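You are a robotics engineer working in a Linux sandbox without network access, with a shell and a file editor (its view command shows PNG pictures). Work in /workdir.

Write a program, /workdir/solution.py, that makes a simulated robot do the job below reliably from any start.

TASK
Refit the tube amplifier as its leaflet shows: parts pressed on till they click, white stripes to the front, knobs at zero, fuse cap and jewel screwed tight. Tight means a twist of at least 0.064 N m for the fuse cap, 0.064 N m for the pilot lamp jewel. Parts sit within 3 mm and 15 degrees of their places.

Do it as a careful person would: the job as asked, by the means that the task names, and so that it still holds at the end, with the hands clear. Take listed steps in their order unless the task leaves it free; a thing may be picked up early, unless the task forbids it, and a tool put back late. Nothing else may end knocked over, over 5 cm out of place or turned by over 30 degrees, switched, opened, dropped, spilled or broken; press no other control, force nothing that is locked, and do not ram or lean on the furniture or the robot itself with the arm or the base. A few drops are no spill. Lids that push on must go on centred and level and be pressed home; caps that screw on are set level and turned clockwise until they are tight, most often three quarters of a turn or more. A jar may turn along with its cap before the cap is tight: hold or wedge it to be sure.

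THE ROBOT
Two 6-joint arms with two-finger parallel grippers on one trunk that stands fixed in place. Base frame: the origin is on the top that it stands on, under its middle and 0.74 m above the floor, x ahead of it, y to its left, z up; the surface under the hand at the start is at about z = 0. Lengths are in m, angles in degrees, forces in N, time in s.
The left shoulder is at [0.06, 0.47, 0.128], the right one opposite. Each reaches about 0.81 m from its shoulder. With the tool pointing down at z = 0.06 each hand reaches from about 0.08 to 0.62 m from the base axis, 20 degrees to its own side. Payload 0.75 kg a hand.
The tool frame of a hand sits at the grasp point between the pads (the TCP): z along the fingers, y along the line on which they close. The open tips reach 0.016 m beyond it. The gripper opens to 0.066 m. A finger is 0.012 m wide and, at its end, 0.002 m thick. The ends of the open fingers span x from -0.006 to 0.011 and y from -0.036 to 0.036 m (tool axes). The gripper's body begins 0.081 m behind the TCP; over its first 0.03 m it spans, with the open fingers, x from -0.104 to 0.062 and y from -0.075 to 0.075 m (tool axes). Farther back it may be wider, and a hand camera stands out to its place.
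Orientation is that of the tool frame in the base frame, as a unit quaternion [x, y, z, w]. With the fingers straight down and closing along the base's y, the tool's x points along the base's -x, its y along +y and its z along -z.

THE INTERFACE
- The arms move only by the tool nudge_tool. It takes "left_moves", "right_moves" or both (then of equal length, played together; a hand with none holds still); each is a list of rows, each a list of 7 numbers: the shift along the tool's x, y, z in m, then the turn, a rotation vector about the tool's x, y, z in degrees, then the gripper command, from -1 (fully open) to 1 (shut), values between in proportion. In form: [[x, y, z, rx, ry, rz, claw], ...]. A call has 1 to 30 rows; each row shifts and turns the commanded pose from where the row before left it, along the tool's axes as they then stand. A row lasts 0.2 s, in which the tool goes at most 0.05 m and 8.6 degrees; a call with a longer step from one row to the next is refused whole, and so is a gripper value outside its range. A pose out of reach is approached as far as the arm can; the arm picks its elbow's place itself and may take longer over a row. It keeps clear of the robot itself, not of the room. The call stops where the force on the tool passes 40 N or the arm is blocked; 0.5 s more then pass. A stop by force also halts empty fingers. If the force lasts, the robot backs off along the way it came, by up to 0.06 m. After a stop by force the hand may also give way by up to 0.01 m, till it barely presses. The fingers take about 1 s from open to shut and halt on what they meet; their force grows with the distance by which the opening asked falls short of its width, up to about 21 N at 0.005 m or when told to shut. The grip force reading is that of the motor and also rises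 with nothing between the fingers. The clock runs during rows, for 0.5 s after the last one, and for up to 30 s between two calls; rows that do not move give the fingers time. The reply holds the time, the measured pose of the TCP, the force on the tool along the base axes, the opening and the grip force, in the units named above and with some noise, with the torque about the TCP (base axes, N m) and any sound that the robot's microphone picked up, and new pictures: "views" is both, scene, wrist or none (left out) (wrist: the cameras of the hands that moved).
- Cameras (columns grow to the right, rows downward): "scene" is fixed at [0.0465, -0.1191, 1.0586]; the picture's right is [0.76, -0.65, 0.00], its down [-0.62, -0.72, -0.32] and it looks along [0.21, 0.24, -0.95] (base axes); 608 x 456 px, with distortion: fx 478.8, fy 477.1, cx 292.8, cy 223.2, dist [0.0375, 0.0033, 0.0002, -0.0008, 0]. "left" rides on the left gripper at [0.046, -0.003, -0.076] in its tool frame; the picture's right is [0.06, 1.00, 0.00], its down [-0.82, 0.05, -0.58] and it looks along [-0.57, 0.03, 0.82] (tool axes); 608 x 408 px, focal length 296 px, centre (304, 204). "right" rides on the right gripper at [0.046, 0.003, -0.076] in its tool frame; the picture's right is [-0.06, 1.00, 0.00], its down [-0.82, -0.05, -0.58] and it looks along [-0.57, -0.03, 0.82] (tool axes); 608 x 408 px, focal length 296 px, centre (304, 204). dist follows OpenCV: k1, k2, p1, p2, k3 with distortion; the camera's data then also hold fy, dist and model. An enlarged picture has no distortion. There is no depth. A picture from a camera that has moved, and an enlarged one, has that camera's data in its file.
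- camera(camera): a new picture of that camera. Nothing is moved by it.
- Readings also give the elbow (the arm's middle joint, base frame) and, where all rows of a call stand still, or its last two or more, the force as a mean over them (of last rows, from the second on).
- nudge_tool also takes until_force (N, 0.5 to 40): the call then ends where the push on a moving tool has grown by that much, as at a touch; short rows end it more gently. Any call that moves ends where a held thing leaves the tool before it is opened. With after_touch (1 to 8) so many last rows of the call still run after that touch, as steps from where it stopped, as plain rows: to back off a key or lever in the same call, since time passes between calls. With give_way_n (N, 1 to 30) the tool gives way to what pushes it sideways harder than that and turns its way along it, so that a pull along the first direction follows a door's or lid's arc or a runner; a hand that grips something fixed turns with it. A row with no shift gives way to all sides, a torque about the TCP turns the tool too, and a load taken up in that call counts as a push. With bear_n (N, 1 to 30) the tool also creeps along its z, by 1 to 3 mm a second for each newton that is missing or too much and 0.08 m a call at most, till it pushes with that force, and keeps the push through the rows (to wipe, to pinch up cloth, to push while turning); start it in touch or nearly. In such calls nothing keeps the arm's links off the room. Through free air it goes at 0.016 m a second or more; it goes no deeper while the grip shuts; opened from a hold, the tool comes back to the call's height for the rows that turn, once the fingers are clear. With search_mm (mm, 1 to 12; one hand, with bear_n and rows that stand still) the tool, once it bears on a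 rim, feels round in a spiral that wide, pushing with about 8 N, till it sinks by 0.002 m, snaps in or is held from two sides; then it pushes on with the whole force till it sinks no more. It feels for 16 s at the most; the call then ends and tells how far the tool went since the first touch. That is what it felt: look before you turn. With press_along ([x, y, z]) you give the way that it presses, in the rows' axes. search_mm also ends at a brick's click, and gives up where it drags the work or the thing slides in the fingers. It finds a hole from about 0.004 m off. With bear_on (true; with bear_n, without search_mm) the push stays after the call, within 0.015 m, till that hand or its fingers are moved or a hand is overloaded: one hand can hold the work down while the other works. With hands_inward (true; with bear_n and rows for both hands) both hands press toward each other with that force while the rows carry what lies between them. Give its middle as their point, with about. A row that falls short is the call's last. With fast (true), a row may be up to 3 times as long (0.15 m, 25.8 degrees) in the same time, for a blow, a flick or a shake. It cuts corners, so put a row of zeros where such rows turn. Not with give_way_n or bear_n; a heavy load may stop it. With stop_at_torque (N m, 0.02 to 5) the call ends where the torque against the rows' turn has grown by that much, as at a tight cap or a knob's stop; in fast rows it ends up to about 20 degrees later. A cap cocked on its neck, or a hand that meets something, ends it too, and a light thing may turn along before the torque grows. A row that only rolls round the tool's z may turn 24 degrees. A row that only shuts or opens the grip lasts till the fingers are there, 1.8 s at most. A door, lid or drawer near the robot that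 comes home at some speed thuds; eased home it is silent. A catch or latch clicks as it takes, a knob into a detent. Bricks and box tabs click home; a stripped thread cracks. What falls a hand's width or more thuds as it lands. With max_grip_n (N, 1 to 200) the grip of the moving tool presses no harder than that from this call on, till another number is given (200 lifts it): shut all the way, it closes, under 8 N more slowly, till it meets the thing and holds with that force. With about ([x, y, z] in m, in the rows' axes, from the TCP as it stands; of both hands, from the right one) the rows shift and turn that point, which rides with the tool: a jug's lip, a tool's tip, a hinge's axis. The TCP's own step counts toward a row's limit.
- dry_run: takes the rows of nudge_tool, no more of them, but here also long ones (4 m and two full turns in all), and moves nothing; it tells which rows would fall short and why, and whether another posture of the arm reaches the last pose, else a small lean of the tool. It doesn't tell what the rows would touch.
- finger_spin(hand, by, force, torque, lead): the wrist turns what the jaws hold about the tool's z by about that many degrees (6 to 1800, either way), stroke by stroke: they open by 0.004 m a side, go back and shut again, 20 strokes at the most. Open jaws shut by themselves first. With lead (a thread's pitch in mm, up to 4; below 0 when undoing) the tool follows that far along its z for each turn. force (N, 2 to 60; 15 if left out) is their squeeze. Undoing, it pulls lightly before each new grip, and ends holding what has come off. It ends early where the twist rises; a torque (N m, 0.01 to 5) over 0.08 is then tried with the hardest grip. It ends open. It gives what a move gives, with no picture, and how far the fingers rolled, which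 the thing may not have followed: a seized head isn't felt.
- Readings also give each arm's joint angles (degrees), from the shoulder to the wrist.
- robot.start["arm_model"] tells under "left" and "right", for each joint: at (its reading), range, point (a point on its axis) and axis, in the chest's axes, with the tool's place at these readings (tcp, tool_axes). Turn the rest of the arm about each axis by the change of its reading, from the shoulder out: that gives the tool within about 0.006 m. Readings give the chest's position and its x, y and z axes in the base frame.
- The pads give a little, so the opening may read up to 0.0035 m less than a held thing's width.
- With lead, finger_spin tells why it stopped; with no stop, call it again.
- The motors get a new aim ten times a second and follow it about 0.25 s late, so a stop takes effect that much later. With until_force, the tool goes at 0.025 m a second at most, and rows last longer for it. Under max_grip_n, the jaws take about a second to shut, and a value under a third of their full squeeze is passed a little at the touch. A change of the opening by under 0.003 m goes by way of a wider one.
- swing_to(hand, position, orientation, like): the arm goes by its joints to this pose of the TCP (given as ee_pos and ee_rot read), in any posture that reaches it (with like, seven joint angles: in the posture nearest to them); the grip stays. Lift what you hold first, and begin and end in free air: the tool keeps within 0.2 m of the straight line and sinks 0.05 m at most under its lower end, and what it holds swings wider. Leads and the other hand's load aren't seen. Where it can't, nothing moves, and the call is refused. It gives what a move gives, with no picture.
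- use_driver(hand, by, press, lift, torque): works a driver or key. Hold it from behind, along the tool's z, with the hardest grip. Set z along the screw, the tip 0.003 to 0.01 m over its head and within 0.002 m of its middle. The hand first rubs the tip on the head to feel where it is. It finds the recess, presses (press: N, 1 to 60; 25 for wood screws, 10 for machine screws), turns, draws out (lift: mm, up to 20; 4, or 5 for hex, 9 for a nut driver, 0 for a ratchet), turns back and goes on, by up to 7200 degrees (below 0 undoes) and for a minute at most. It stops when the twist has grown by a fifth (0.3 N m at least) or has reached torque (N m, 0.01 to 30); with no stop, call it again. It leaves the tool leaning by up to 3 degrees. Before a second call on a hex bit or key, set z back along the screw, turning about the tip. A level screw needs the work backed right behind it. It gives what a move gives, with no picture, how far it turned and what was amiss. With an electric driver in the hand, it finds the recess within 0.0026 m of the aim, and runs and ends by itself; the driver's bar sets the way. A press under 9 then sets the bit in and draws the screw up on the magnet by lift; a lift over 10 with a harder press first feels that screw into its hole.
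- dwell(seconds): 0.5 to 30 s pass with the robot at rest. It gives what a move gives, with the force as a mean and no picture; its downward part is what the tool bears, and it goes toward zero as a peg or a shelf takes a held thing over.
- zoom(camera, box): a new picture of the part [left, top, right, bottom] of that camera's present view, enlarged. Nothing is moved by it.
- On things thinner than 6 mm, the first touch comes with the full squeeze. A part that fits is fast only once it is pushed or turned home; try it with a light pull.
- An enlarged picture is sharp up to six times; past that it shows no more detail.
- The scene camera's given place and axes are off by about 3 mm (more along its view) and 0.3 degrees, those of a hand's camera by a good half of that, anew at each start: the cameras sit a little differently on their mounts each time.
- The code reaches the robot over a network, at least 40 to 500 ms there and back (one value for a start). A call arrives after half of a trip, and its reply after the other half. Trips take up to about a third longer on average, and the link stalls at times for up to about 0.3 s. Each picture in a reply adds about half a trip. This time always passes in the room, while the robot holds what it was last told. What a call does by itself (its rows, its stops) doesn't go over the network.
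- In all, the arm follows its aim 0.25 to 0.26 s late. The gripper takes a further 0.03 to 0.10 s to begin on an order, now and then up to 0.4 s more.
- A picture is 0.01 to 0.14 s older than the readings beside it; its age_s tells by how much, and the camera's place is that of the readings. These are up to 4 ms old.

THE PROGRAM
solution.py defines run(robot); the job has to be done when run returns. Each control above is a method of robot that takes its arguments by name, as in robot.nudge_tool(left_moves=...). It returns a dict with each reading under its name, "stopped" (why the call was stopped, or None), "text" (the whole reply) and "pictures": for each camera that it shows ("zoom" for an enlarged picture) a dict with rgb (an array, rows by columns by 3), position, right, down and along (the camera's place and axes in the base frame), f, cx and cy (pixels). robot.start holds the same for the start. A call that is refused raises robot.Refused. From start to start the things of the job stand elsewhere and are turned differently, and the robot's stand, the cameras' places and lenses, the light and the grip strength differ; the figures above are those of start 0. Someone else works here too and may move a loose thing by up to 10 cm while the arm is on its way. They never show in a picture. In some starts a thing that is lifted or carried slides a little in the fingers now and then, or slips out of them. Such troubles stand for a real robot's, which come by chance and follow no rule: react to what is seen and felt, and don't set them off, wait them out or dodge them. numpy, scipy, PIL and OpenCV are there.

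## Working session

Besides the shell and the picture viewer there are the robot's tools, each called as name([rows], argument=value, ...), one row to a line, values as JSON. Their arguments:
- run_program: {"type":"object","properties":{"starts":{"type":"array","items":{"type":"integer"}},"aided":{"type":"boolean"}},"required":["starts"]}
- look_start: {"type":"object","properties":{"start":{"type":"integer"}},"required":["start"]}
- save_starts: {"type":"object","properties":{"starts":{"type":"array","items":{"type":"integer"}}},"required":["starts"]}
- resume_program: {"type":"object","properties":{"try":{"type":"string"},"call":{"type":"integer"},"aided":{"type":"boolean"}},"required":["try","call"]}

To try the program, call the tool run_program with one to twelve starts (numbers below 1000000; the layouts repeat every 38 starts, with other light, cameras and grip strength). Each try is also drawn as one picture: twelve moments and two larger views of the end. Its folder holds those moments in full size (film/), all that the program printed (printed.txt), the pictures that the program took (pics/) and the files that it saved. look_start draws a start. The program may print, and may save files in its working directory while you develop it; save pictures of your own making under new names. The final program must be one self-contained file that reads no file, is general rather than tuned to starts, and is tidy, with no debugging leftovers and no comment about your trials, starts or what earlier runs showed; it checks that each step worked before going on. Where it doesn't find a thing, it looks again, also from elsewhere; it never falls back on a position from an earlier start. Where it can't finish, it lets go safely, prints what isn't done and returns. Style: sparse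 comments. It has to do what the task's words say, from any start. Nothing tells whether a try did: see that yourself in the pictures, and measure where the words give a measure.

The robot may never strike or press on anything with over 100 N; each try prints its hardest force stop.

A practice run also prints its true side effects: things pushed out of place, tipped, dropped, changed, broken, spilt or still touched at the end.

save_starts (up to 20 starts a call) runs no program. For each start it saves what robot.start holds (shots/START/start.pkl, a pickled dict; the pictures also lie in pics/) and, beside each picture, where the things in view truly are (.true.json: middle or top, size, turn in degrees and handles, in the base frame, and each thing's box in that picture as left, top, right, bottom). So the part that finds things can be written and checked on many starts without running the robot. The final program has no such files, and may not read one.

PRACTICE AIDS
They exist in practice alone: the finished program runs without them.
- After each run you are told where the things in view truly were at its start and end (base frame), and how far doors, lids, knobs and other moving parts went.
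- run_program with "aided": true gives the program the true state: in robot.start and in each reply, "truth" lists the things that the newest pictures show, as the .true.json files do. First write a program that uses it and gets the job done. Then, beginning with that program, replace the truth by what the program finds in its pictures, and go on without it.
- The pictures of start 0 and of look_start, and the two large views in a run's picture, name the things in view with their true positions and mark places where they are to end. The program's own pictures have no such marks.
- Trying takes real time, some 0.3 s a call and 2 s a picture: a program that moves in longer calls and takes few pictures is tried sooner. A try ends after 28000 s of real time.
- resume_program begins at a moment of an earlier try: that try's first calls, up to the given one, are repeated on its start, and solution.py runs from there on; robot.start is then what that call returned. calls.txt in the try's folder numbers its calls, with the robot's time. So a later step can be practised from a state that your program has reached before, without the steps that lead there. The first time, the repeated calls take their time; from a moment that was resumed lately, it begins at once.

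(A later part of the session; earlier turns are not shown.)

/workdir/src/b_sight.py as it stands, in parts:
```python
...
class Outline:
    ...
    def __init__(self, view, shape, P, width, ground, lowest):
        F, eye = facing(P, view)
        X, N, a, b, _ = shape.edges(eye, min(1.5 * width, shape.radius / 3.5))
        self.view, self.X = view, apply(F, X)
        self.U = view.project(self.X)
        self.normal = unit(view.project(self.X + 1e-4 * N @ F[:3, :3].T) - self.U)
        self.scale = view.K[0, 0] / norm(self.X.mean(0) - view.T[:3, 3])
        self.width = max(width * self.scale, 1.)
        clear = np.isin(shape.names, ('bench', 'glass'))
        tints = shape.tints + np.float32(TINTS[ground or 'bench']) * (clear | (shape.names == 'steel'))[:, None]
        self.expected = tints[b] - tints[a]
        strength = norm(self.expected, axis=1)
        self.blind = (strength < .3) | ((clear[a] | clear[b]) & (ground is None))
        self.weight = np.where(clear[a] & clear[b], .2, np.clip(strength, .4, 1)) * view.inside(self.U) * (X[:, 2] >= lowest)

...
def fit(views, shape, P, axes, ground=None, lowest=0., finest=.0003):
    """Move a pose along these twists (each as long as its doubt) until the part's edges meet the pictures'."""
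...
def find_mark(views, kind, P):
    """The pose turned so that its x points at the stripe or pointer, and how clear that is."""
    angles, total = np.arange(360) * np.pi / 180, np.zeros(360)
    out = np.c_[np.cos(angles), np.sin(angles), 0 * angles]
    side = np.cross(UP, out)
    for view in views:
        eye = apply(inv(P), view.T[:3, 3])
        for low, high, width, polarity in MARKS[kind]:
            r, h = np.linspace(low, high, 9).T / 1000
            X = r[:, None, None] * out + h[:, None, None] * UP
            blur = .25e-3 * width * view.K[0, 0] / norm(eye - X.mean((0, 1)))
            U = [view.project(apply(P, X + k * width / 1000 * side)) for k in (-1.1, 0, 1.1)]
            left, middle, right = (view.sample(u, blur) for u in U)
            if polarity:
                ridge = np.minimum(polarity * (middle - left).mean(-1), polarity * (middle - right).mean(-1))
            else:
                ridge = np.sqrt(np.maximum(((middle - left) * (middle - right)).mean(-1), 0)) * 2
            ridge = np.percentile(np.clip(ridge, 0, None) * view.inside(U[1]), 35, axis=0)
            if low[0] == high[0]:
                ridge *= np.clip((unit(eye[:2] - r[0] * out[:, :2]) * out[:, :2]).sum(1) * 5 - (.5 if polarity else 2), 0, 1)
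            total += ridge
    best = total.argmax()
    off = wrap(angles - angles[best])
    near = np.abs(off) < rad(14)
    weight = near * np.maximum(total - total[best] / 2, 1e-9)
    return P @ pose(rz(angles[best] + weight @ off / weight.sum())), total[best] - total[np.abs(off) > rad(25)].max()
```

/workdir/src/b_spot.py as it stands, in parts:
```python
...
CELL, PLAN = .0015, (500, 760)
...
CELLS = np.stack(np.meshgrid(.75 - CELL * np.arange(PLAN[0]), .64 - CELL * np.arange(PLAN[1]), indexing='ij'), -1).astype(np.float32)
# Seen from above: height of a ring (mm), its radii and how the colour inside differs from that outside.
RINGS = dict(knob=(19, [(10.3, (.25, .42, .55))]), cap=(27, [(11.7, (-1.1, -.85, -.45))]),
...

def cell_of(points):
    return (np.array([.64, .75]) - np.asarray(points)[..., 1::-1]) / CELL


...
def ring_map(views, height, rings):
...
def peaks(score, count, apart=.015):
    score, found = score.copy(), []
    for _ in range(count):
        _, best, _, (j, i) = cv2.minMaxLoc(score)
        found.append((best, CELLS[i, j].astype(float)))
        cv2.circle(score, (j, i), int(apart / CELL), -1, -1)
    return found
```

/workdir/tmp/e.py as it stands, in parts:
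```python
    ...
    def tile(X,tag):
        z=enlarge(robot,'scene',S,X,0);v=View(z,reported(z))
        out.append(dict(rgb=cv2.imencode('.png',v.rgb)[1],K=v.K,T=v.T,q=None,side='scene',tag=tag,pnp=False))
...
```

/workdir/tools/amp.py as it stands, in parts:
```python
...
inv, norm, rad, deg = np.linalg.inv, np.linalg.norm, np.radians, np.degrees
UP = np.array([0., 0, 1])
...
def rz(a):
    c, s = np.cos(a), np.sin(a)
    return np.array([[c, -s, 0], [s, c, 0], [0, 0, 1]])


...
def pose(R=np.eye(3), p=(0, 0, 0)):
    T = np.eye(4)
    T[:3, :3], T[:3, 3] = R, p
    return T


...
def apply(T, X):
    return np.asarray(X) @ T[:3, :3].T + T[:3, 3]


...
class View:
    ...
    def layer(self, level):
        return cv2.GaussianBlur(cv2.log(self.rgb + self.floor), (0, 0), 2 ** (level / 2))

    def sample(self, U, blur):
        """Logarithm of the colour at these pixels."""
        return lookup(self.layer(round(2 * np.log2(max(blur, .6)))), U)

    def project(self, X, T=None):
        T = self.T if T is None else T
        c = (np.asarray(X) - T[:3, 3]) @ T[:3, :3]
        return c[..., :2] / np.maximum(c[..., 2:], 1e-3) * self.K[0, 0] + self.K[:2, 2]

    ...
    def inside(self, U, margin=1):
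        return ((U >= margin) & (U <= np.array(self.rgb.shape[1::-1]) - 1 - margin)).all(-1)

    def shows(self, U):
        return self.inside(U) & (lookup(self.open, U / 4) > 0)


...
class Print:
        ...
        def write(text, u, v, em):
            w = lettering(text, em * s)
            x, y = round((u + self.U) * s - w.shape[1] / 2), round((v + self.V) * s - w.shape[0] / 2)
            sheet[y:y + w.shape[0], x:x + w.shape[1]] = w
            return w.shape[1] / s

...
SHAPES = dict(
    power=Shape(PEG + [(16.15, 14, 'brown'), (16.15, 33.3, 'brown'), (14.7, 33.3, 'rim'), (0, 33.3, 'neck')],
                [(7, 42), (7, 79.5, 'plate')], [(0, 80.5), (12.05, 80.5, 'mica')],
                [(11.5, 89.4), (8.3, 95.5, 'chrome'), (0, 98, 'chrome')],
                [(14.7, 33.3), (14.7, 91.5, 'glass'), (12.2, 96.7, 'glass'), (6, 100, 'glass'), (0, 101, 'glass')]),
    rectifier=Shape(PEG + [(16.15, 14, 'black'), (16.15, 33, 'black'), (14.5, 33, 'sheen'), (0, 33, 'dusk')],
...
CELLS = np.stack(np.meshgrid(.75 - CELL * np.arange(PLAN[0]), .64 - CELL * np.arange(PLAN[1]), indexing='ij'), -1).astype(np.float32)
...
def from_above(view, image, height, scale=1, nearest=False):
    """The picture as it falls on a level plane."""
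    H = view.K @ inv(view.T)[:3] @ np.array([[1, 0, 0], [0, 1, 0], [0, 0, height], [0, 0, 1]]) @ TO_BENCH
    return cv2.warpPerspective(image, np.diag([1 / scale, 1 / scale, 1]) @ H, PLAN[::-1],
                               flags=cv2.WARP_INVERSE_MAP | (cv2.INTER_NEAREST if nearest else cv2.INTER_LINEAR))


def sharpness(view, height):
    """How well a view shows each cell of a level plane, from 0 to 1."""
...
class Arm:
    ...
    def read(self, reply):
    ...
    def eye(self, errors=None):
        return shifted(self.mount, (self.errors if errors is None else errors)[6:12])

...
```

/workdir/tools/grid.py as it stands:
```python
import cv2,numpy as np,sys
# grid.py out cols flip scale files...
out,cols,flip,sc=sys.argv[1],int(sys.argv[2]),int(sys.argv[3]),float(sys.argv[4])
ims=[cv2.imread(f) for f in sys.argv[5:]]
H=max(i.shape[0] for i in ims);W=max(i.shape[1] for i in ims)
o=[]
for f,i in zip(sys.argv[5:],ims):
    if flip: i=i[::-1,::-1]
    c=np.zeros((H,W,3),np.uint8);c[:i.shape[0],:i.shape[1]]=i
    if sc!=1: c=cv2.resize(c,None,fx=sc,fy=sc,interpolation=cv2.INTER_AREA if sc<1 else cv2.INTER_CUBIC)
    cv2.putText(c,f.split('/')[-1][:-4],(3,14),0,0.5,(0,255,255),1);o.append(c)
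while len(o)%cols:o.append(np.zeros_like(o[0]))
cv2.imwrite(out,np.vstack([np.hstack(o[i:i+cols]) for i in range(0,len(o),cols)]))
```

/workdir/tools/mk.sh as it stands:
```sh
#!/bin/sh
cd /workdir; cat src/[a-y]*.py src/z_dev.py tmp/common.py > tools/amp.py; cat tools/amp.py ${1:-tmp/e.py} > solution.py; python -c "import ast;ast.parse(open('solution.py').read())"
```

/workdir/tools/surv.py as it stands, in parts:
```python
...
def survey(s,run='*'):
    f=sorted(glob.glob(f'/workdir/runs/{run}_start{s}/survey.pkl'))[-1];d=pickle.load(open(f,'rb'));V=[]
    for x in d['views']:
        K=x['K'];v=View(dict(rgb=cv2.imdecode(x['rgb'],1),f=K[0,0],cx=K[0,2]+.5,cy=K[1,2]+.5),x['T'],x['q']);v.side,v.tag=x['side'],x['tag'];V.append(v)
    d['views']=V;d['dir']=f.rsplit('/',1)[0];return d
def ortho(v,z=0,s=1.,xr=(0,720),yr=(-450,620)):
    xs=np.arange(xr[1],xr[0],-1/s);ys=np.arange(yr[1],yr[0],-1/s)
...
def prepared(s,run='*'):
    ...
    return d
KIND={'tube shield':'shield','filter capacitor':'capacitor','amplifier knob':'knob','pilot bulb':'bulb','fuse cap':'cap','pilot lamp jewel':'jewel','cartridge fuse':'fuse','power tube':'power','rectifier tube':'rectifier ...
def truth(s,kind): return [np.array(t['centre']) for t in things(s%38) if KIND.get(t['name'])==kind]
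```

View /workdir/tmp/a.png

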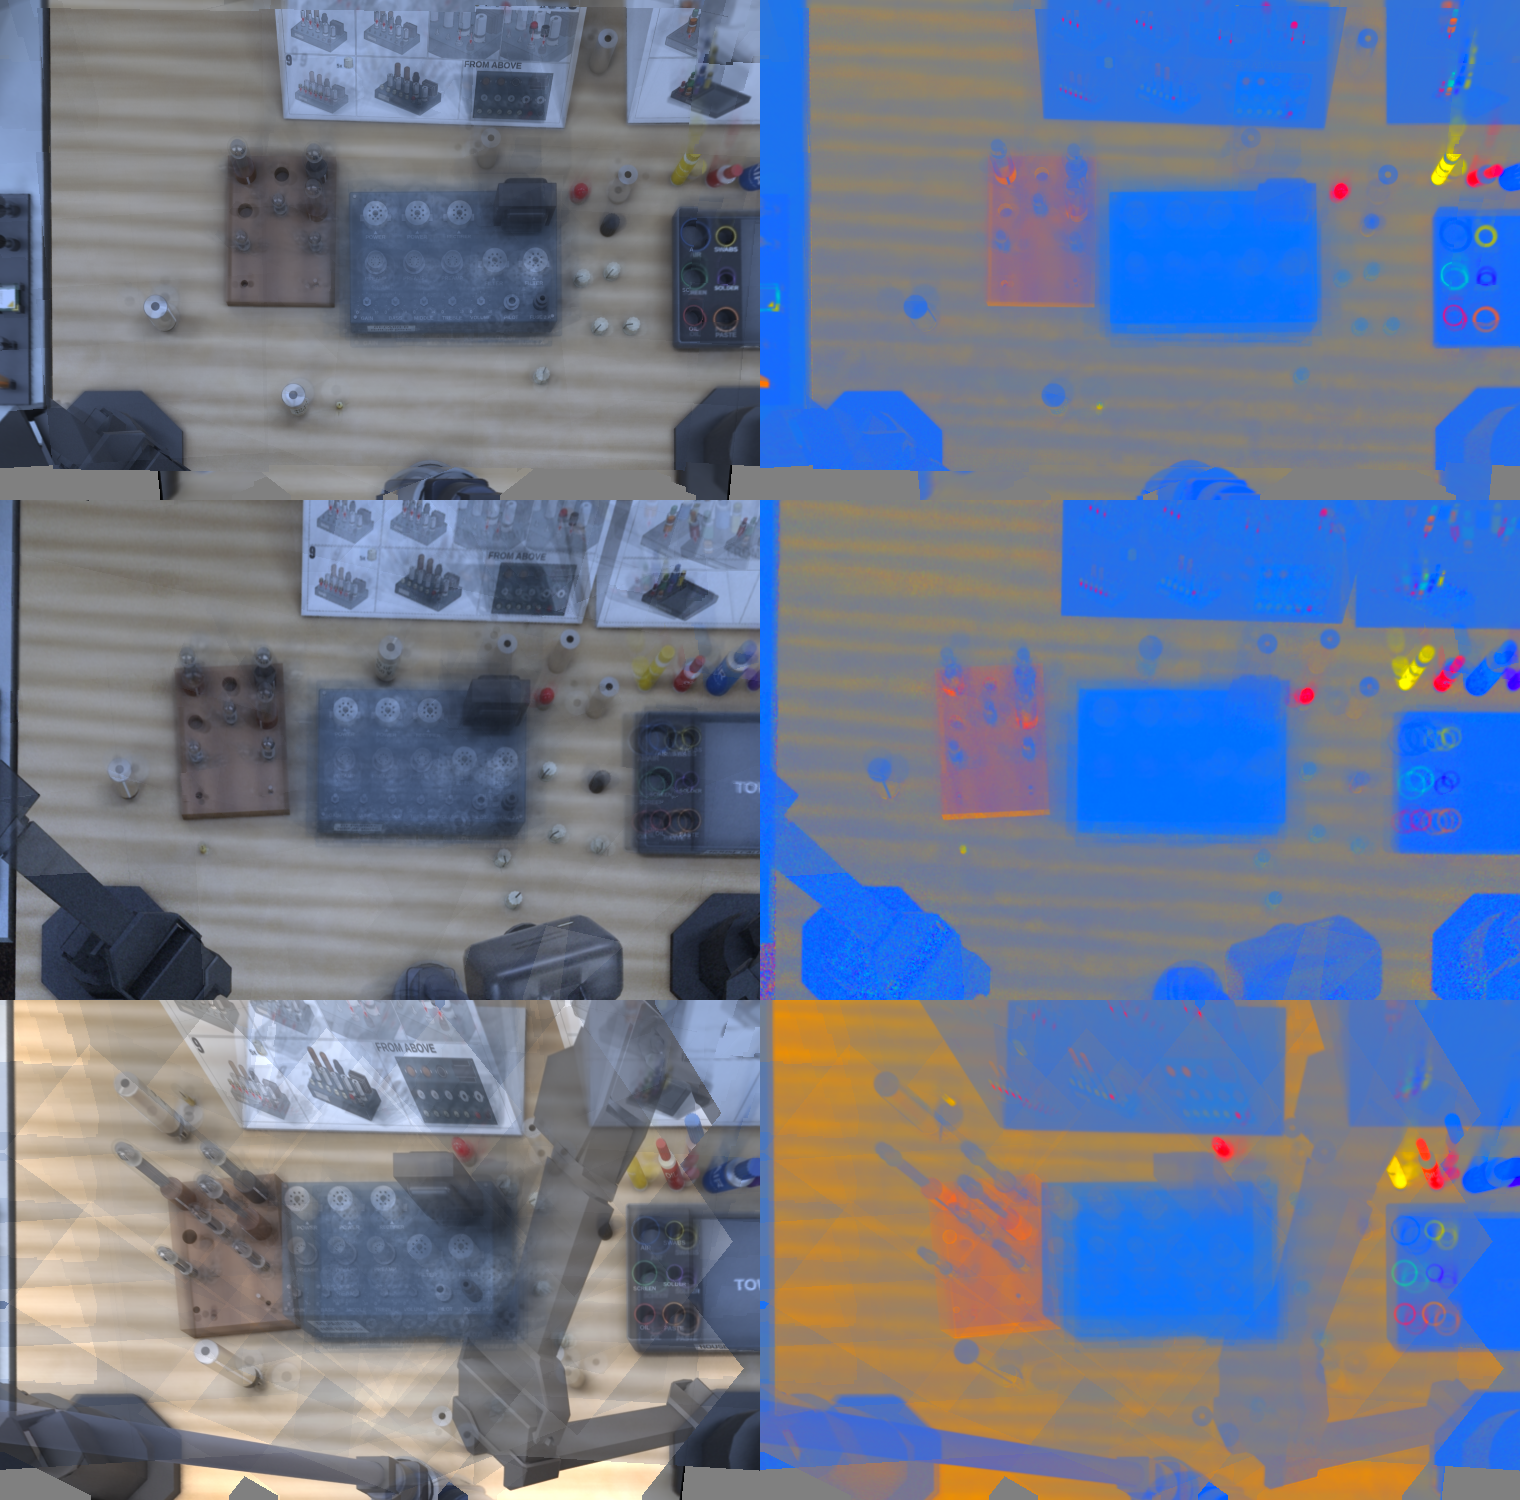

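```bash
cd /workdir && cat > tmp/t.py <<'EOF'
import sys; sys.path.insert(0,'/workdir/tools')
from surv import *
M=np.array([[1/3,1/3,1/3],[1,0,-1],[-.6,1,-.4]])
B={39:(139,126),23:(223,337),38:(528,458),48:(601,346)}
o=[]
for s in (39,23,38,48):
    d=prepared(s);C=d['chassis'];V=d['views'];rk=truth(s,'preamp');rk=np.mean(rk,0)[:2]-[.05,0]
    L=(CELLS-C[:2,3])@C[:2,:2];ok=~((abs(L[...,0])<.12)&(abs(L[...,1])<.17))&(CELLS[...,0]>.1)&(CELLS[...,0]<.5)&(CELLS[...,1]>-.3)&(CELLS[...,1]<.15)
    for side in('left','right','scene'):
        S=np.concatenate([from_above(v,v.layer(0),0)[(sharpness(v,0)>0)&ok][::7] for v in V if v.side==side])@M.T;S=S[S[:,1]>.25];b=np.median(S,0)
        print(s,side,'bench',b.round(3),'spread',(np.percentile(S,[5,95],axis=0)-b).T.round(3).ravel(),end=' ')
        for name,p in(('rack',[*rk,.02]),('bulb',[B[s][0]/1e3,B[s][1]/1e3,.006])):
            R=[]
            for v in V:
                if v.side!=side: continue
                X=p+np.array([[x,y,0] for x in range(-4,5) for y in range(-4,5)])*.001;U=v.project(X)
                if v.shows(U).all() and norm(v.T[:3,3]-p)/v.K[0,0]<.0017:
                    c=v.sample(U,.6)@M.T-b;R.append(c.mean(0) if name=='rack' else c[np.argsort(c[:,2]+.3*c[:,1])[-10:]].mean(0))
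            if R: print(name,np.median(R,0),end=' ')
        print()
    p=np.array([B[s][0]/1e3,B[s][1]/1e3,.01]);W=sorted([v for v in V if v.shows(v.project(p[None]))[0]],key=lambda v:norm(v.T[:3,3]-p)/v.K[0,0])[:6]
    for v in W+W[:6-len(W)]:
        u=v.project(p);r=.03*v.K[0,0]/norm(v.T[:3,3]-p);o.append(cv2.resize(cv2.getRectSubPix(v.rgb,(int(2*r),int(2*r)),tuple(u)),(180,180),interpolation=cv2.INTER_CUBIC)[...,::-1])
tile(o,12,sc=.8)
EOF
python tmp/t.py
```

```text
39 left bench [5.16 0.4  0.01] spread [-0.66  0.17 -0.06  0.08 -0.05  0.01] rack [-0.27  0.02 -0.06] bulb [-0.42  0.52  0.12] 
39 right bench [5.18 0.35 0.03] spread [-0.4   0.19 -0.06  0.08 -0.01  0.01] rack [-0.26  0.04 -0.06] bulb [-0.94  0.89  0.15] 
39 scene bench [5.06 0.43 0.01] spread [-0.39  0.16 -0.06  0.07 -0.02  0.01] rack [-0.34  0.02 -0.06] bulb [-0.02  0.19  0.16] 
23 left bench [5.06 0.51 0.  ] spread [-0.53  0.2  -0.14  0.07 -0.01  0.01] rack [-0.28  0.02 -0.07] bulb [-0.44  0.16  0.08] 
23 right bench [5.07 0.44 0.01] spread [-0.38  0.18 -0.06  0.07 -0.01  0.01] rack [-0.32  0.02 -0.06] 
23 scene bench [4.09 0.48 0.02] spread [-0.35  0.19 -0.09  0.1  -0.02  0.02] rack [-0.38  0.04 -0.07] bulb [-0.9   0.66  0.14] 
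38 left bench [5.08 0.5  0.02] spread [-0.7   0.2  -0.15  0.08 -0.01  0.01] rack [-0.18  0.01 -0.06] bulb [-0.73  0.62  0.1 ] 
38 right bench [5.14 0.42 0.01] spread [-0.37  0.23 -0.07  0.08 -0.01  0.01] rack [-0.25  0.01 -0.05] 
38 scene bench [4.93 0.45 0.02] spread [-0.29  0.17 -0.06  0.07 -0.01  0.01] rack [-0.2   0.01 -0.06] bulb [-0.72  0.84  0.14] 
48 left bench [5.12 0.48 0.02] spread [-0.34  0.17 -0.07  0.07 -0.01  0.01] rack [-0.38  0.03 -0.06] bulb [-0.48  0.31  0.07] 
48 right bench [5.12 0.43 0.01] spread [-0.27  0.15 -0.06  0.08 -0.01  0.01] rack [-0.36  0.04 -0.06] 
48 scene bench [5.29 0.42 0.01] spread [-0.42  0.13 -0.05  0.08 -0.01  0.01] rack [-0.4   0.1  -0.06] bulb [-0.57  0.43  0.04] 
```

View /workdir/tmp/a.png

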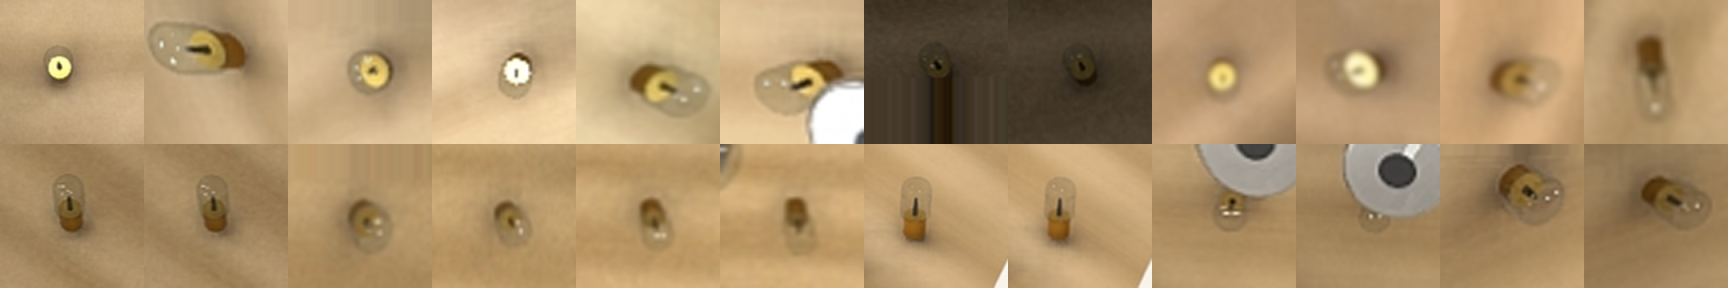

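```bash
cd /workdir && python - <<'EOF'
s=open('src/b_spot.py').read()
a=s.index('# Seen from above');b=s.index('def cell_of')
s=s[:a]+'''# Seen from above: height (mm) of a part's rings, their radii and how the colour inside differs from that outside.
RINGS = dict(knob=(19, [(10.3, (.25, .42, .55))]), cap=(27, [(11.7, (-1.1, -.85, -.45))]),
             shield=(63.3, [(14, (-.5, 0, .7)), (5, (-1, -1, -1))]), capacitor=(77, [(17, (-.5, 0, .7)), (6, (-1, -1, -1))]))
# Height (mm), radius and colour of the parts that show as a patch.
PATCHES = dict(bulb=(7, 4.5, 'brass'), jewel=(22, 8, 'red'), cap=(20, 9, 'black'))
# Ranges of brightness, warmth and greenness against the bench's.
HUES = np.array([[1 / 3, 1 / 3, 1 / 3], [1, 0, -1], [-.6, 1, -.4]])
COLOURS = dict(bench=[(-.9, .5), (-.13, .17), (-.03, .03)], rack=[(-1., .1), (-.15, .25), (-.12, -.033)],
               brass=[(-1.5, .6), (-.1, 2), (.035, .3)], red=[(-2, .5), (.1, 3), (-2, -.2)],
               black=[(-4, -.85), (-.8, 0), (-.1, .1)], paper=[(-.45, 1), (-.7, -.2), (-.07, .05)])


'''+s[b:]
s+='''

def bench_hue(views):
    hues = np.concatenate([cv2.transform(v.layer(0)[::8, ::8], HUES).reshape(-1, 3) for v in views])
    return np.median(hues[(hues[:, 1] > .28) & (hues[:, 1] < .7) & (np.abs(hues[:, 2] - .015) < .04)], axis=0)


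def coloured(view, name):
    low, high = np.array(COLOURS[name]).T + view.wood
    return cv2.inRange(cv2.transform(view.layer(0), HUES), low, high)


def colour_map(views, name, height):
    """The share of the views that show this colour in each cell of a level plane."""
    total, weights = np.zeros(PLAN, np.float32), np.full(PLAN, .1, np.float32)
    for view in views:
        weight = sharpness(view, height)
        total += weight * from_above(view, coloured(view, name), height) / 255
        weights += weight
    return total / weights


def bare_bench(views, heights):
    """For each height, the cells through which some view shows the bench."""
    bare = np.zeros((len(heights), *PLAN), bool)
    for view in views:
        wood = cv2.morphologyEx(coloured(view, 'bench'), cv2.MORPH_CLOSE, np.ones((2, 2)))
        wood = cv2.erode(cv2.morphologyEx(wood, cv2.MORPH_OPEN, np.ones((9, 9))), np.ones((3, 3)))
        for k, height in enumerate(heights):
            bare[k] |= (from_above(view, wood, height) > 200) & (sharpness(view, height) > .1)
    return bare


def mean_within(image, outer, inner=0):
    n = int(outer / CELL) + 1
    r = np.hypot(*np.mgrid[-n:n + 1, -n:n + 1]) * CELL
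    kernel = ((r <= outer) & (r >= inner)).astype(np.float32)
    return cv2.filter2D(image.astype(np.float32), -1, kernel / kernel.sum())


def patch_map(views, height, radius, colour):
    share, radius = colour_map(views, colour, height / 1000), radius / 1000
    return mean_within(share, radius) - 2 * mean_within(share, 2 * radius + .012, 2 * radius + .004)


RACK = np.array([.108, .08, .02])
RACK_HOLES = dict(power=[(.081, .0533, .006), (.027, -.0533, .006)], rectifier=[(.081, -.0533, .006)],
                  preamp=[(.027, 0, .013), (-.027, .0533, .013), (-.027, -.0533, .013)], fuse=[(-.081, -.0533, .004)])


def find_rack(views):
    """The rack's pose and the share of it that was seen."""
    share, best = colour_map(views, 'rack', RACK[2]), (-1, None)
    offsets = np.stack(np.mgrid[-100:101, -100:101], -1) * -CELL
    for step, count in ((4, 12), (.5, 5)):
        middle = 0 if best[1] is None else np.arctan2(best[1][1, 0], best[1][0, 0])
        for yaw in middle + rad(step) * np.arange(-count, count + 1):
            outside = (np.abs(offsets @ rz(yaw)[:2, :2]) - RACK[:2]).max(-1)
            kernel = np.clip(-outside / CELL, -1, 1) * (np.abs(outside) < .014)
            _, score, _, (j, i) = cv2.minMaxLoc(cv2.filter2D(share, -1, (kernel / kernel.clip(0).sum()).astype(np.float32)))
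            if score > best[0]:
                best = score, pose(rz(yaw), [*CELLS[i, j], 0])
    return best[::-1]
'''
open('src/b_spot.py','w').write(s)
s=open('tools/surv.py').read()
s=s.replace("    return d\nKIND","""    for sd in('left','right','scene'):
        W=[v for v in V if v.side==sd];h=bench_hue(W)
        for v in W: v.wood=h
    return d
KIND""")
open('tools/surv.py','w').write(s)
EOF
sh tools/mk.sh; cat > tmp/t.py <<'EOF'
import sys; sys.path.insert(0,'/workdir/tools')
from surv import *
N=dict(knob=5,cap=1,shield=3,capacitor=2,jewel=1,bulb=1);o=[]
for s in map(int,sys.argv[1:]):
    t0=time.time();d=prepared(s);C=d['chassis'];V=[v for v in d['views'] if v.side!='scene' or d['ok']]
    R,sc=find_rack(V)
    print(s,d['ok'],'rack %.2f'%sc,np.concatenate([min((t[:2]-apply(R,p)[:2] for t in truth(s,k)),key=norm)*1000 for k in('power','rectifier') for p in RACK_HOLES[k]]).round(1))
    L=(CELLS-C[:2,3])@C[:2,:2];ok=~((abs(L[...,0])<.095)&(abs(L[...,1])<.15));ok&=~(abs((CELLS-R[:2,3])@R[:2,:2])<RACK[:2]).all(-1)
    H=np.arange(0,.13,.02);bare=bare_bench(V,H);hm=np.where(bare.any(0),H[bare.argmax(0)],.14)
    txt=''
    for k,x in PATCHES.items():
        m=patch_map(V,*x)*ok;around=mean_within(bare[0],.03,.02);m=m*np.clip(around*1.6,0,1);P=peaks(m,2)
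        txt+='  '+k+' '+' '.join('%.2f(%.0f,%.0f)'%(b,*(p*1000)) for b,p in P)
    print(txt,'%.0fs'%(time.time()-t0));o.append(cv2.applyColorMap(np.uint8(hm*1800),cv2.COLORMAP_JET))
tile(o,4,'tmp/a%s.png'%sys.argv[1],sc=.55)
EOF
python tmp/t.py 38 39 40 41 42 43 44 45 > tmp/o1 & python tmp/t.py 46 47 48 49 1 13 16 23 > tmp/o2; wait; cat tmp/o1 tmp/o2; python tools/grid.py tmp/a.png 1 0 1 tmp/a38.png tmp/a46.png
```

```text
38 True rack 0.79 [ 8.2 -3.9  7.9 -2.3  7.9 -3.4]
  bulb 0.91(530,460) 0.32(468,-272)  jewel 0.84(541,-90) 0.71(468,-319)  cap 0.39(393,-200) 0.33(269,-287) 8s
39 True rack 0.71 [ 0.  -2.1 -1.  -1.  -1.  -1.5]
  bulb 0.83(140,132) 0.25(472,-379)  jewel 0.88(453,-227) 0.63(474,-421)  cap 0.56(403,-268) 0.27(590,559) 8s
40 True rack 0.80 [ 1.5 -1.1  1.5  0.   1.5 -0.5]
  bulb 0.84(266,342) 0.29(470,-327)  jewel 0.90(444,-209) 0.68(470,-370)  cap 0.31(283,-245) 0.27(627,607) 8s
41 True rack 0.81 [ 5.2 -2.9  4.8 -2.2  4.2 -2.2]
  bulb 0.91(507,448) 0.27(468,-317)  jewel 0.89(488,-196) 0.69(468,-368)  cap 0.29(279,-245) 0.26(51,-344) 8s
42 True rack 0.77 [-1.6  2.7 -1.2  2.8 -1.   3. ]
  bulb 0.86(489,423) 0.25(467,-324)  jewel 0.86(544,-117) 0.63(468,-373)  cap 0.32(291,-243) 0.25(39,-350) 8s
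43 True rack 0.76 [-2.  -2.3 -2.5 -2.  -3.2 -2.2]
  bulb 0.81(504,440) 0.28(474,-275)  jewel 0.87(481,-140) 0.67(474,-320)  cap 0.47(188,463) 0.40(364,-155) 8s
44 True rack 0.82 [1.1 3.8 0.9 4.  0.9 4.4]
  bulb 0.52(184,206) 0.33(467,-323)  jewel 0.82(471,-177) 0.75(467,-374)  cap 0.45(548,-31) 0.42(347,-280) 8s
45 True rack 0.78 [-0.   1.   0.3  1.6  0.4  1.3]
  bulb 0.93(361,400) 0.28(471,-331)  jewel 0.90(537,-158) 0.65(470,-371)  cap 0.33(483,-161) 0.26(42,-349) 8s
46 True rack 0.80 [ 0.4 -1.5  0.2 -1.2  0.5 -1.5]
  bulb 0.85(562,350) 0.29(472,-317)  jewel 0.91(470,-222) 0.72(471,-368)  cap 0.38(411,-188) 0.31(270,-341) 8s
47 True rack 0.81 [-1.8  4.2 -1.2  4.2 -1.2  4.9]
  bulb 0.91(329,403) 0.27(468,-323)  jewel 0.88(428,-199) 0.76(468,-374)  cap 0.49(338,-273) 0.34(2,294) 8s
48 True rack 0.73 [ 7.  -2.7  6.5 -1.8  6.7 -2.5]
  bulb 0.56(595,350) 0.22(465,-320)  jewel 0.86(512,-62) 0.55(467,-371)  cap 0.47(47,259) 0.43(49,274) 8s
49 True rack 0.79 [-2.3 -4.4 -2.6 -3.8 -2.6 -3.9]
  bulb 0.95(266,269) 0.29(474,-317)  jewel 0.74(513,-101) 0.70(474,-366)  cap 0.49(131,583) 0.45(372,-251) 8s
1 True rack 0.63 [-0.4  0.1 -0.6  0.8 -0.6  0.7]
  bulb 0.85(140,132) 0.31(474,-382)  jewel 0.82(451,-227) 0.42(472,-437)  cap 0.52(403,-268) 0.37(147,380) 9s
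13 True rack 0.67 [ 5.4 -0.1  5.7  0.3  5.7  0.4]
  bulb 0.86(444,423) 0.33(461,-322)  jewel 0.64(483,-90) 0.60(461,-373)  cap 0.43(345,-262) 0.28(186,583) 9s
16 True rack 0.72 [-4.4  2.3 -3.8  3.4 -3.4  3.2]
  bulb 0.86(496,175) 0.44(470,-276)  jewel 0.90(530,-131) 0.40(467,-326)  cap 0.34(424,-233) 0.24(254,366) 9s
23 True rack 0.73 [-3.6  1.7 -2.3  1.6 -2.2  3.2]
  bulb 0.80(225,336) 0.22(465,-331)  jewel 0.75(447,-176) 0.67(462,-375)  cap 0.42(319,-248) 0.28(133,613) 8s
```

View /workdir/tmp/a.png

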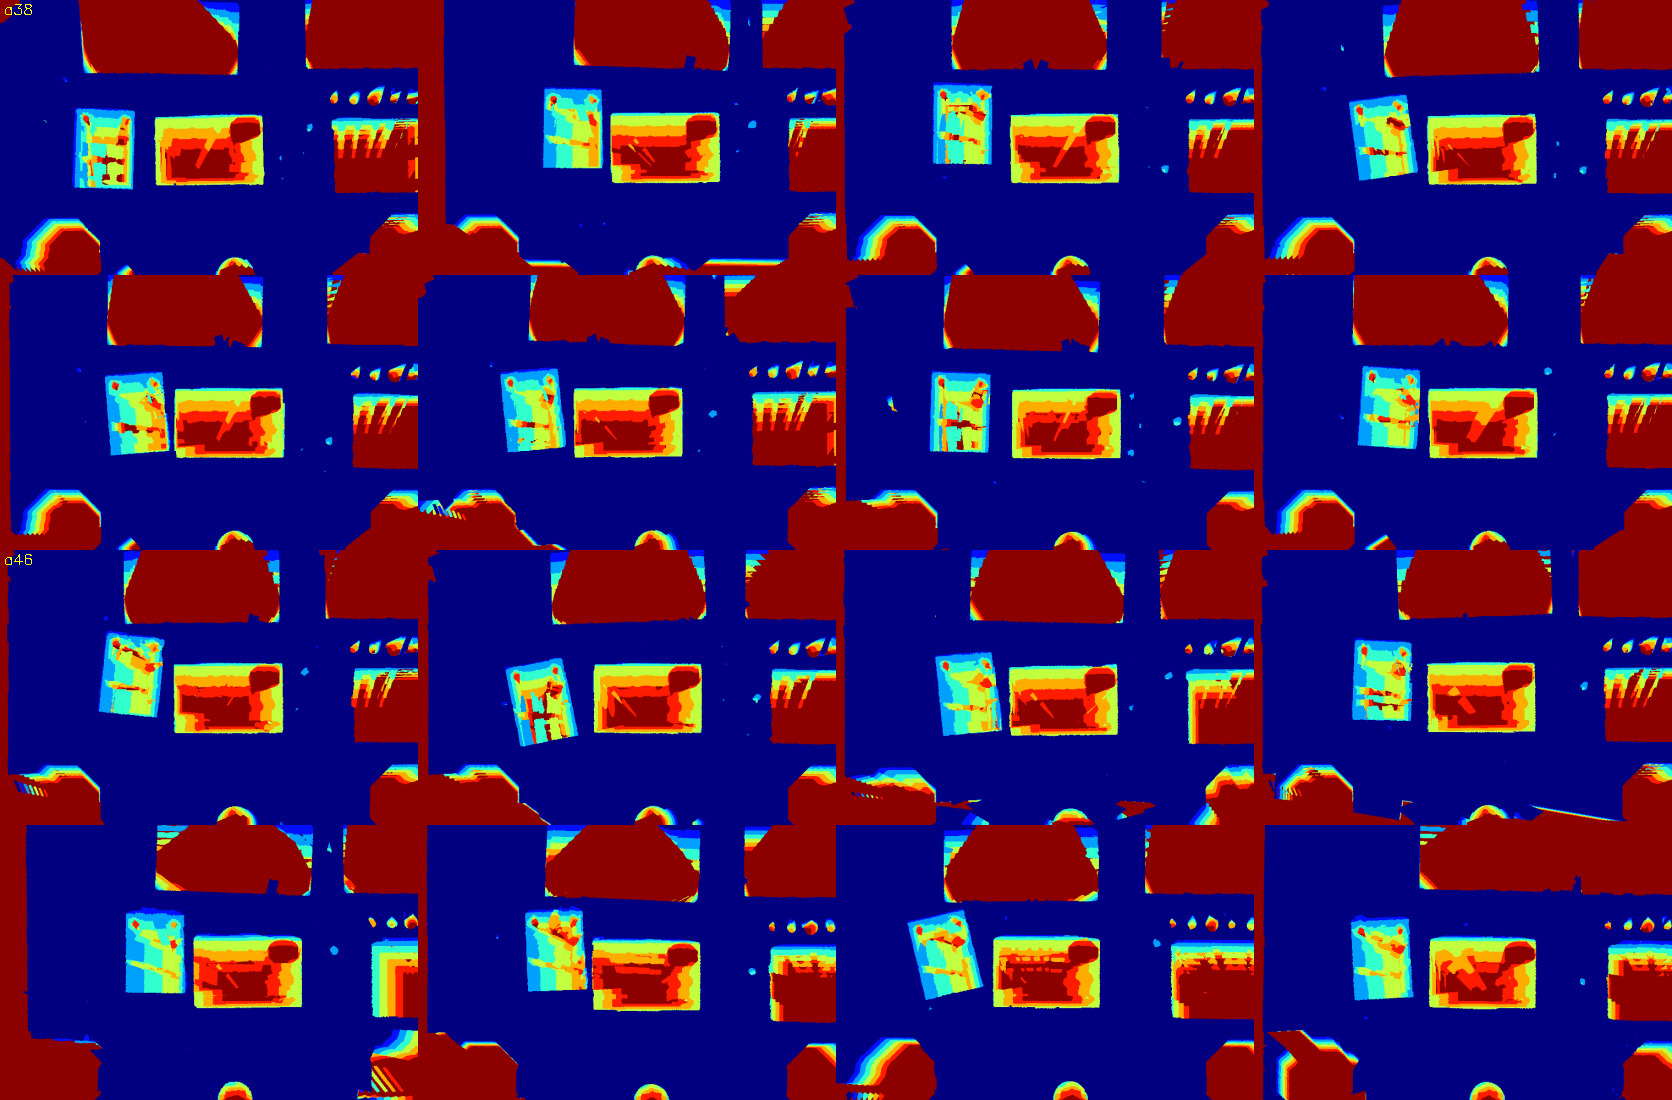

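```bash
cd /workdir && python - <<'EOF'
s=open('src/b_sight.py').read()
s=s.replace("* view.inside(self.U) *","* view.shows(self.U) *").replace("view.inside(U[1])","view.shows(U[1])")
open('src/b_sight.py','w').write(s)
s=open('src/b_spot.py').read()
s=s.replace("black=[(-4, -.85)","black=[(-4, -.6)")
s+='''

def best_views(views, point, count):
    shown = [v for v in views if v.shows(v.project(point + .012 * np.r_[np.eye(3), -np.eye(3)])).all()]
    return sorted(shown, key=lambda v: norm(v.T[:3, 3] - point) ** 2 / v.T[2, 3] / v.K[0, 0])[:count]
'''
open('src/b_spot.py','w').write(s)
EOF
sh tools/mk.sh; cat > tmp/t.py <<'EOF'
import sys; sys.path.insert(0,'/workdir/tools')
from surv import *
N=dict(knob=5,cap=1,shield=3,capacitor=2,jewel=1,bulb=1);o=[]
XY=np.c_[np.zeros((2,3)),np.diag([.003,.003,0])[:2]]
for s in map(int,sys.argv[1:]):
    t0=time.time();d=prepared(s);C=d['chassis'];V=[v for v in d['views'] if v.side!='scene' or d['ok']]
    R,sc=find_rack(V)
    L=(CELLS-C[:2,3])@C[:2,:2];ok=~((abs(L[...,0])<.095)&(abs(L[...,1])<.15));offrack=~(abs((CELLS-R[:2,3])@R[:2,:2])<RACK[:2]).all(-1)
    bare=bare_bench(V,[0]);around=np.clip(mean_within(bare[0],.03,.02)*1.6,0,1)
    txt=str(s)
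    for k,n in N.items():
        m=ok*(offrack*around if k!='capacitor' else 1)
        if k in PATCHES: m=m*patch_map(V,*PATCHES[k]).clip(0)
        if k in RINGS: m=m*ring_map(V,*RINGS[k])
        out=[]
        for b,p in peaks(m,n+2):
            P=pose(p=[*p,0]);W=best_views(V,P[:3,3]+UP*SHAPES[k].height*.7,5)
            f=[fit([v],SHAPES[k],P,XY,'bench',finest=.0006)[1] for v in W]
            out.append('%.2f/%.2f'%(b,np.median(f) if f else 0))
        txt+=' | '+k[:5]+' '+' '.join(out[n-1:])
    print(txt,'%.0fs'%(time.time()-t0))
EOF
python tmp/t.py 38 39 40 41 42 43 44 45 > tmp/o1 & python tmp/t.py 46 47 48 49 1 13 16 23 > tmp/o2; wait; cat tmp/o1 tmp/o2
```

```text
38 | knob 0.66/0.60 0.38/0.10 0.37/0.20 | cap 0.36/0.66 0.15/0.19 0.11/0.18 | shiel 0.75/0.65 0.54/0.34 0.49/0.24 | capac 0.73/0.57 0.43/0.26 0.39/0.23 | jewel 0.84/0.53 0.71/0.31 0.33/0.32 | bulb 0.91/0.53 0.32/0.24 0.20/0.23 17s
39 | knob 0.72/0.58 0.39/0.07 0.38/0.12 | cap 0.39/0.69 0.09/0.17 0.08/0.26 | shiel 0.70/0.48 0.51/0.30 0.47/0.27 | capac 0.73/0.53 0.36/0.17 0.35/0.18 | jewel 0.88/0.54 0.63/0.28 0.35/0.24 | bulb 0.83/0.41 0.25/0.30 0.14/0.19 16s
40 | knob 0.66/0.61 0.44/0.21 0.40/0.29 | cap 0.20/0.68 0.12/0.15 0.09/0.36 | shiel 0.68/0.65 0.53/0.35 0.52/0.30 | capac 0.72/0.60 0.40/0.19 0.38/0.19 | jewel 0.90/0.56 0.68/0.25 0.33/0.08 | bulb 0.84/0.46 0.29/0.22 0.15/0.18 15s
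41 | knob 0.72/0.63 0.43/0.22 0.42/0.34 | cap 0.17/0.66 0.09/0.36 0.08/0.17 | shiel 0.72/0.67 0.49/0.32 0.42/0.23 | capac 0.73/0.52 0.46/0.31 0.43/0.19 | jewel 0.89/0.55 0.69/0.27 0.29/0.30 | bulb 0.91/0.54 0.27/0.15 0.17/0.09 15s
42 | knob 0.71/0.60 0.43/0.21 0.39/0.29 | cap 0.20/0.67 0.15/0.18 0.09/0.36 | shiel 0.72/0.66 0.54/0.31 0.50/0.31 | capac 0.75/0.57 0.40/0.24 0.38/0.17 | jewel 0.86/0.53 0.63/0.29 0.29/0.29 | bulb 0.86/0.56 0.25/0.12 0.09/-0.02 16s
43 | knob 0.71/0.57 0.42/0.22 0.39/0.03 | cap 0.36/0.74 0.16/0.11 0.13/0.18 | shiel 0.70/0.56 0.58/0.33 0.53/0.29 | capac 0.74/0.57 0.40/0.25 0.35/0.24 | jewel 0.87/0.52 0.67/0.28 0.21/0.15 | bulb 0.81/0.49 0.28/0.23 0.24/0.07 16s
44 | knob 0.60/0.58 0.39/0.33 0.38/0.30 | cap 0.24/0.64 0.15/0.15 0.08/0.14 | shiel 0.70/0.53 0.56/0.35 0.54/0.31 | capac 0.75/0.53 0.39/0.21 0.36/0.12 | jewel 0.82/0.49 0.75/0.32 0.21/0.41 | bulb 0.52/0.14 0.33/0.16 0.19/0.08 15s
45 | knob 0.75/0.57 0.44/0.22 0.42/0.28 | cap 0.25/0.63 0.14/0.16 0.10/0.14 | shiel 0.70/0.62 0.55/0.32 0.52/0.30 | capac 0.74/0.57 0.45/0.28 0.37/0.19 | jewel 0.90/0.54 0.65/0.29 0.33/0.21 | bulb 0.93/0.48 0.28/0.22 0.19/0.20 16s
46 | knob 0.73/0.56 0.41/0.31 0.40/0.30 | cap 0.33/0.71 0.14/0.16 0.08/0.15 | shiel 0.74/0.63 0.50/0.36 0.39/0.27 | capac 0.69/0.56 0.46/0.23 0.40/0.23 | jewel 0.91/0.50 0.72/0.33 0.30/0.15 | bulb 0.85/0.54 0.29/0.24 0.18/0.08 17s
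47 | knob 0.71/0.60 0.38/0.15 0.38/0.27 | cap 0.26/0.74 0.13/0.32 0.07/0.13 | shiel 0.72/0.53 0.53/0.34 0.35/0.26 | capac 0.68/0.59 0.42/0.23 0.38/0.20 | jewel 0.88/0.52 0.76/0.27 0.20/0.12 | bulb 0.91/0.36 0.27/0.22 0.20/0.23 16s
48 | knob 0.52/0.57 0.44/0.25 0.38/0.18 | cap 0.15/0.24 0.09/0.11 0.08/0.09 | shiel 0.61/0.58 0.46/0.20 0.35/0.22 | capac 0.73/0.50 0.41/0.18 0.34/0.06 | jewel 0.86/0.48 0.55/0.27 0.25/0.08 | bulb 0.56/0.58 0.22/0.22 0.13/0.19 15s
49 | knob 0.69/0.59 0.44/0.29 0.40/0.13 | cap 0.35/0.65 0.10/0.13 0.09/0.13 | shiel 0.71/0.59 0.50/0.32 0.47/0.27 | capac 0.72/0.56 0.44/0.19 0.35/0.10 | jewel 0.74/0.50 0.70/0.30 0.32/0.12 | bulb 0.95/0.30 0.29/0.22 0.12/-0.01 15s
1 | knob 0.73/0.58 0.40/0.42 0.40/0.19 | cap 0.29/0.70 0.05/0.16 0.05/0.07 | shiel 0.57/0.37 0.43/0.06 0.38/0.19 | capac 0.68/0.64 0.39/0.19 0.32/0.05 | jewel 0.82/0.54 0.42/0.21 0.21/0.25 | bulb 0.85/0.51 0.31/0.28 0.21/0.05 17s
13 | knob 0.70/0.59 0.39/0.17 0.37/0.13 | cap 0.22/0.73 0.09/0.20 0.08/0.13 | shiel 0.64/0.48 0.51/0.30 0.39/0.17 | capac 0.57/0.44 0.35/0.09 0.34/0.09 | jewel 0.64/0.29 0.60/0.33 0.25/0.36 | bulb 0.86/0.51 0.33/0.22 0.14/0.24 18s
16 | knob 0.63/0.56 0.55/0.37 0.52/0.37 | cap 0.37/0.67 0.14/0.14 0.11/0.18 | shiel 0.68/0.52 0.44/0.36 0.40/0.17 | capac 0.43/0.31 0.43/0.23 0.37/0.22 | jewel 0.90/0.48 0.40/0.28 0.17/0.32 | bulb 0.86/0.55 0.44/0.25 0.13/0.07 17s
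23 | knob 0.72/0.65 0.41/0.05 0.41/0.19 | cap 0.23/0.72 0.08/0.11 0.08/0.13 | shiel 0.70/0.58 0.50/0.20 0.40/0.19 | capac 0.67/0.48 0.48/0.40 0.39/0.14 | jewel 0.75/0.52 0.67/0.38 0.34/0.36 | bulb 0.80/0.48 0.22/0.28 0.20/0.16 17s
```

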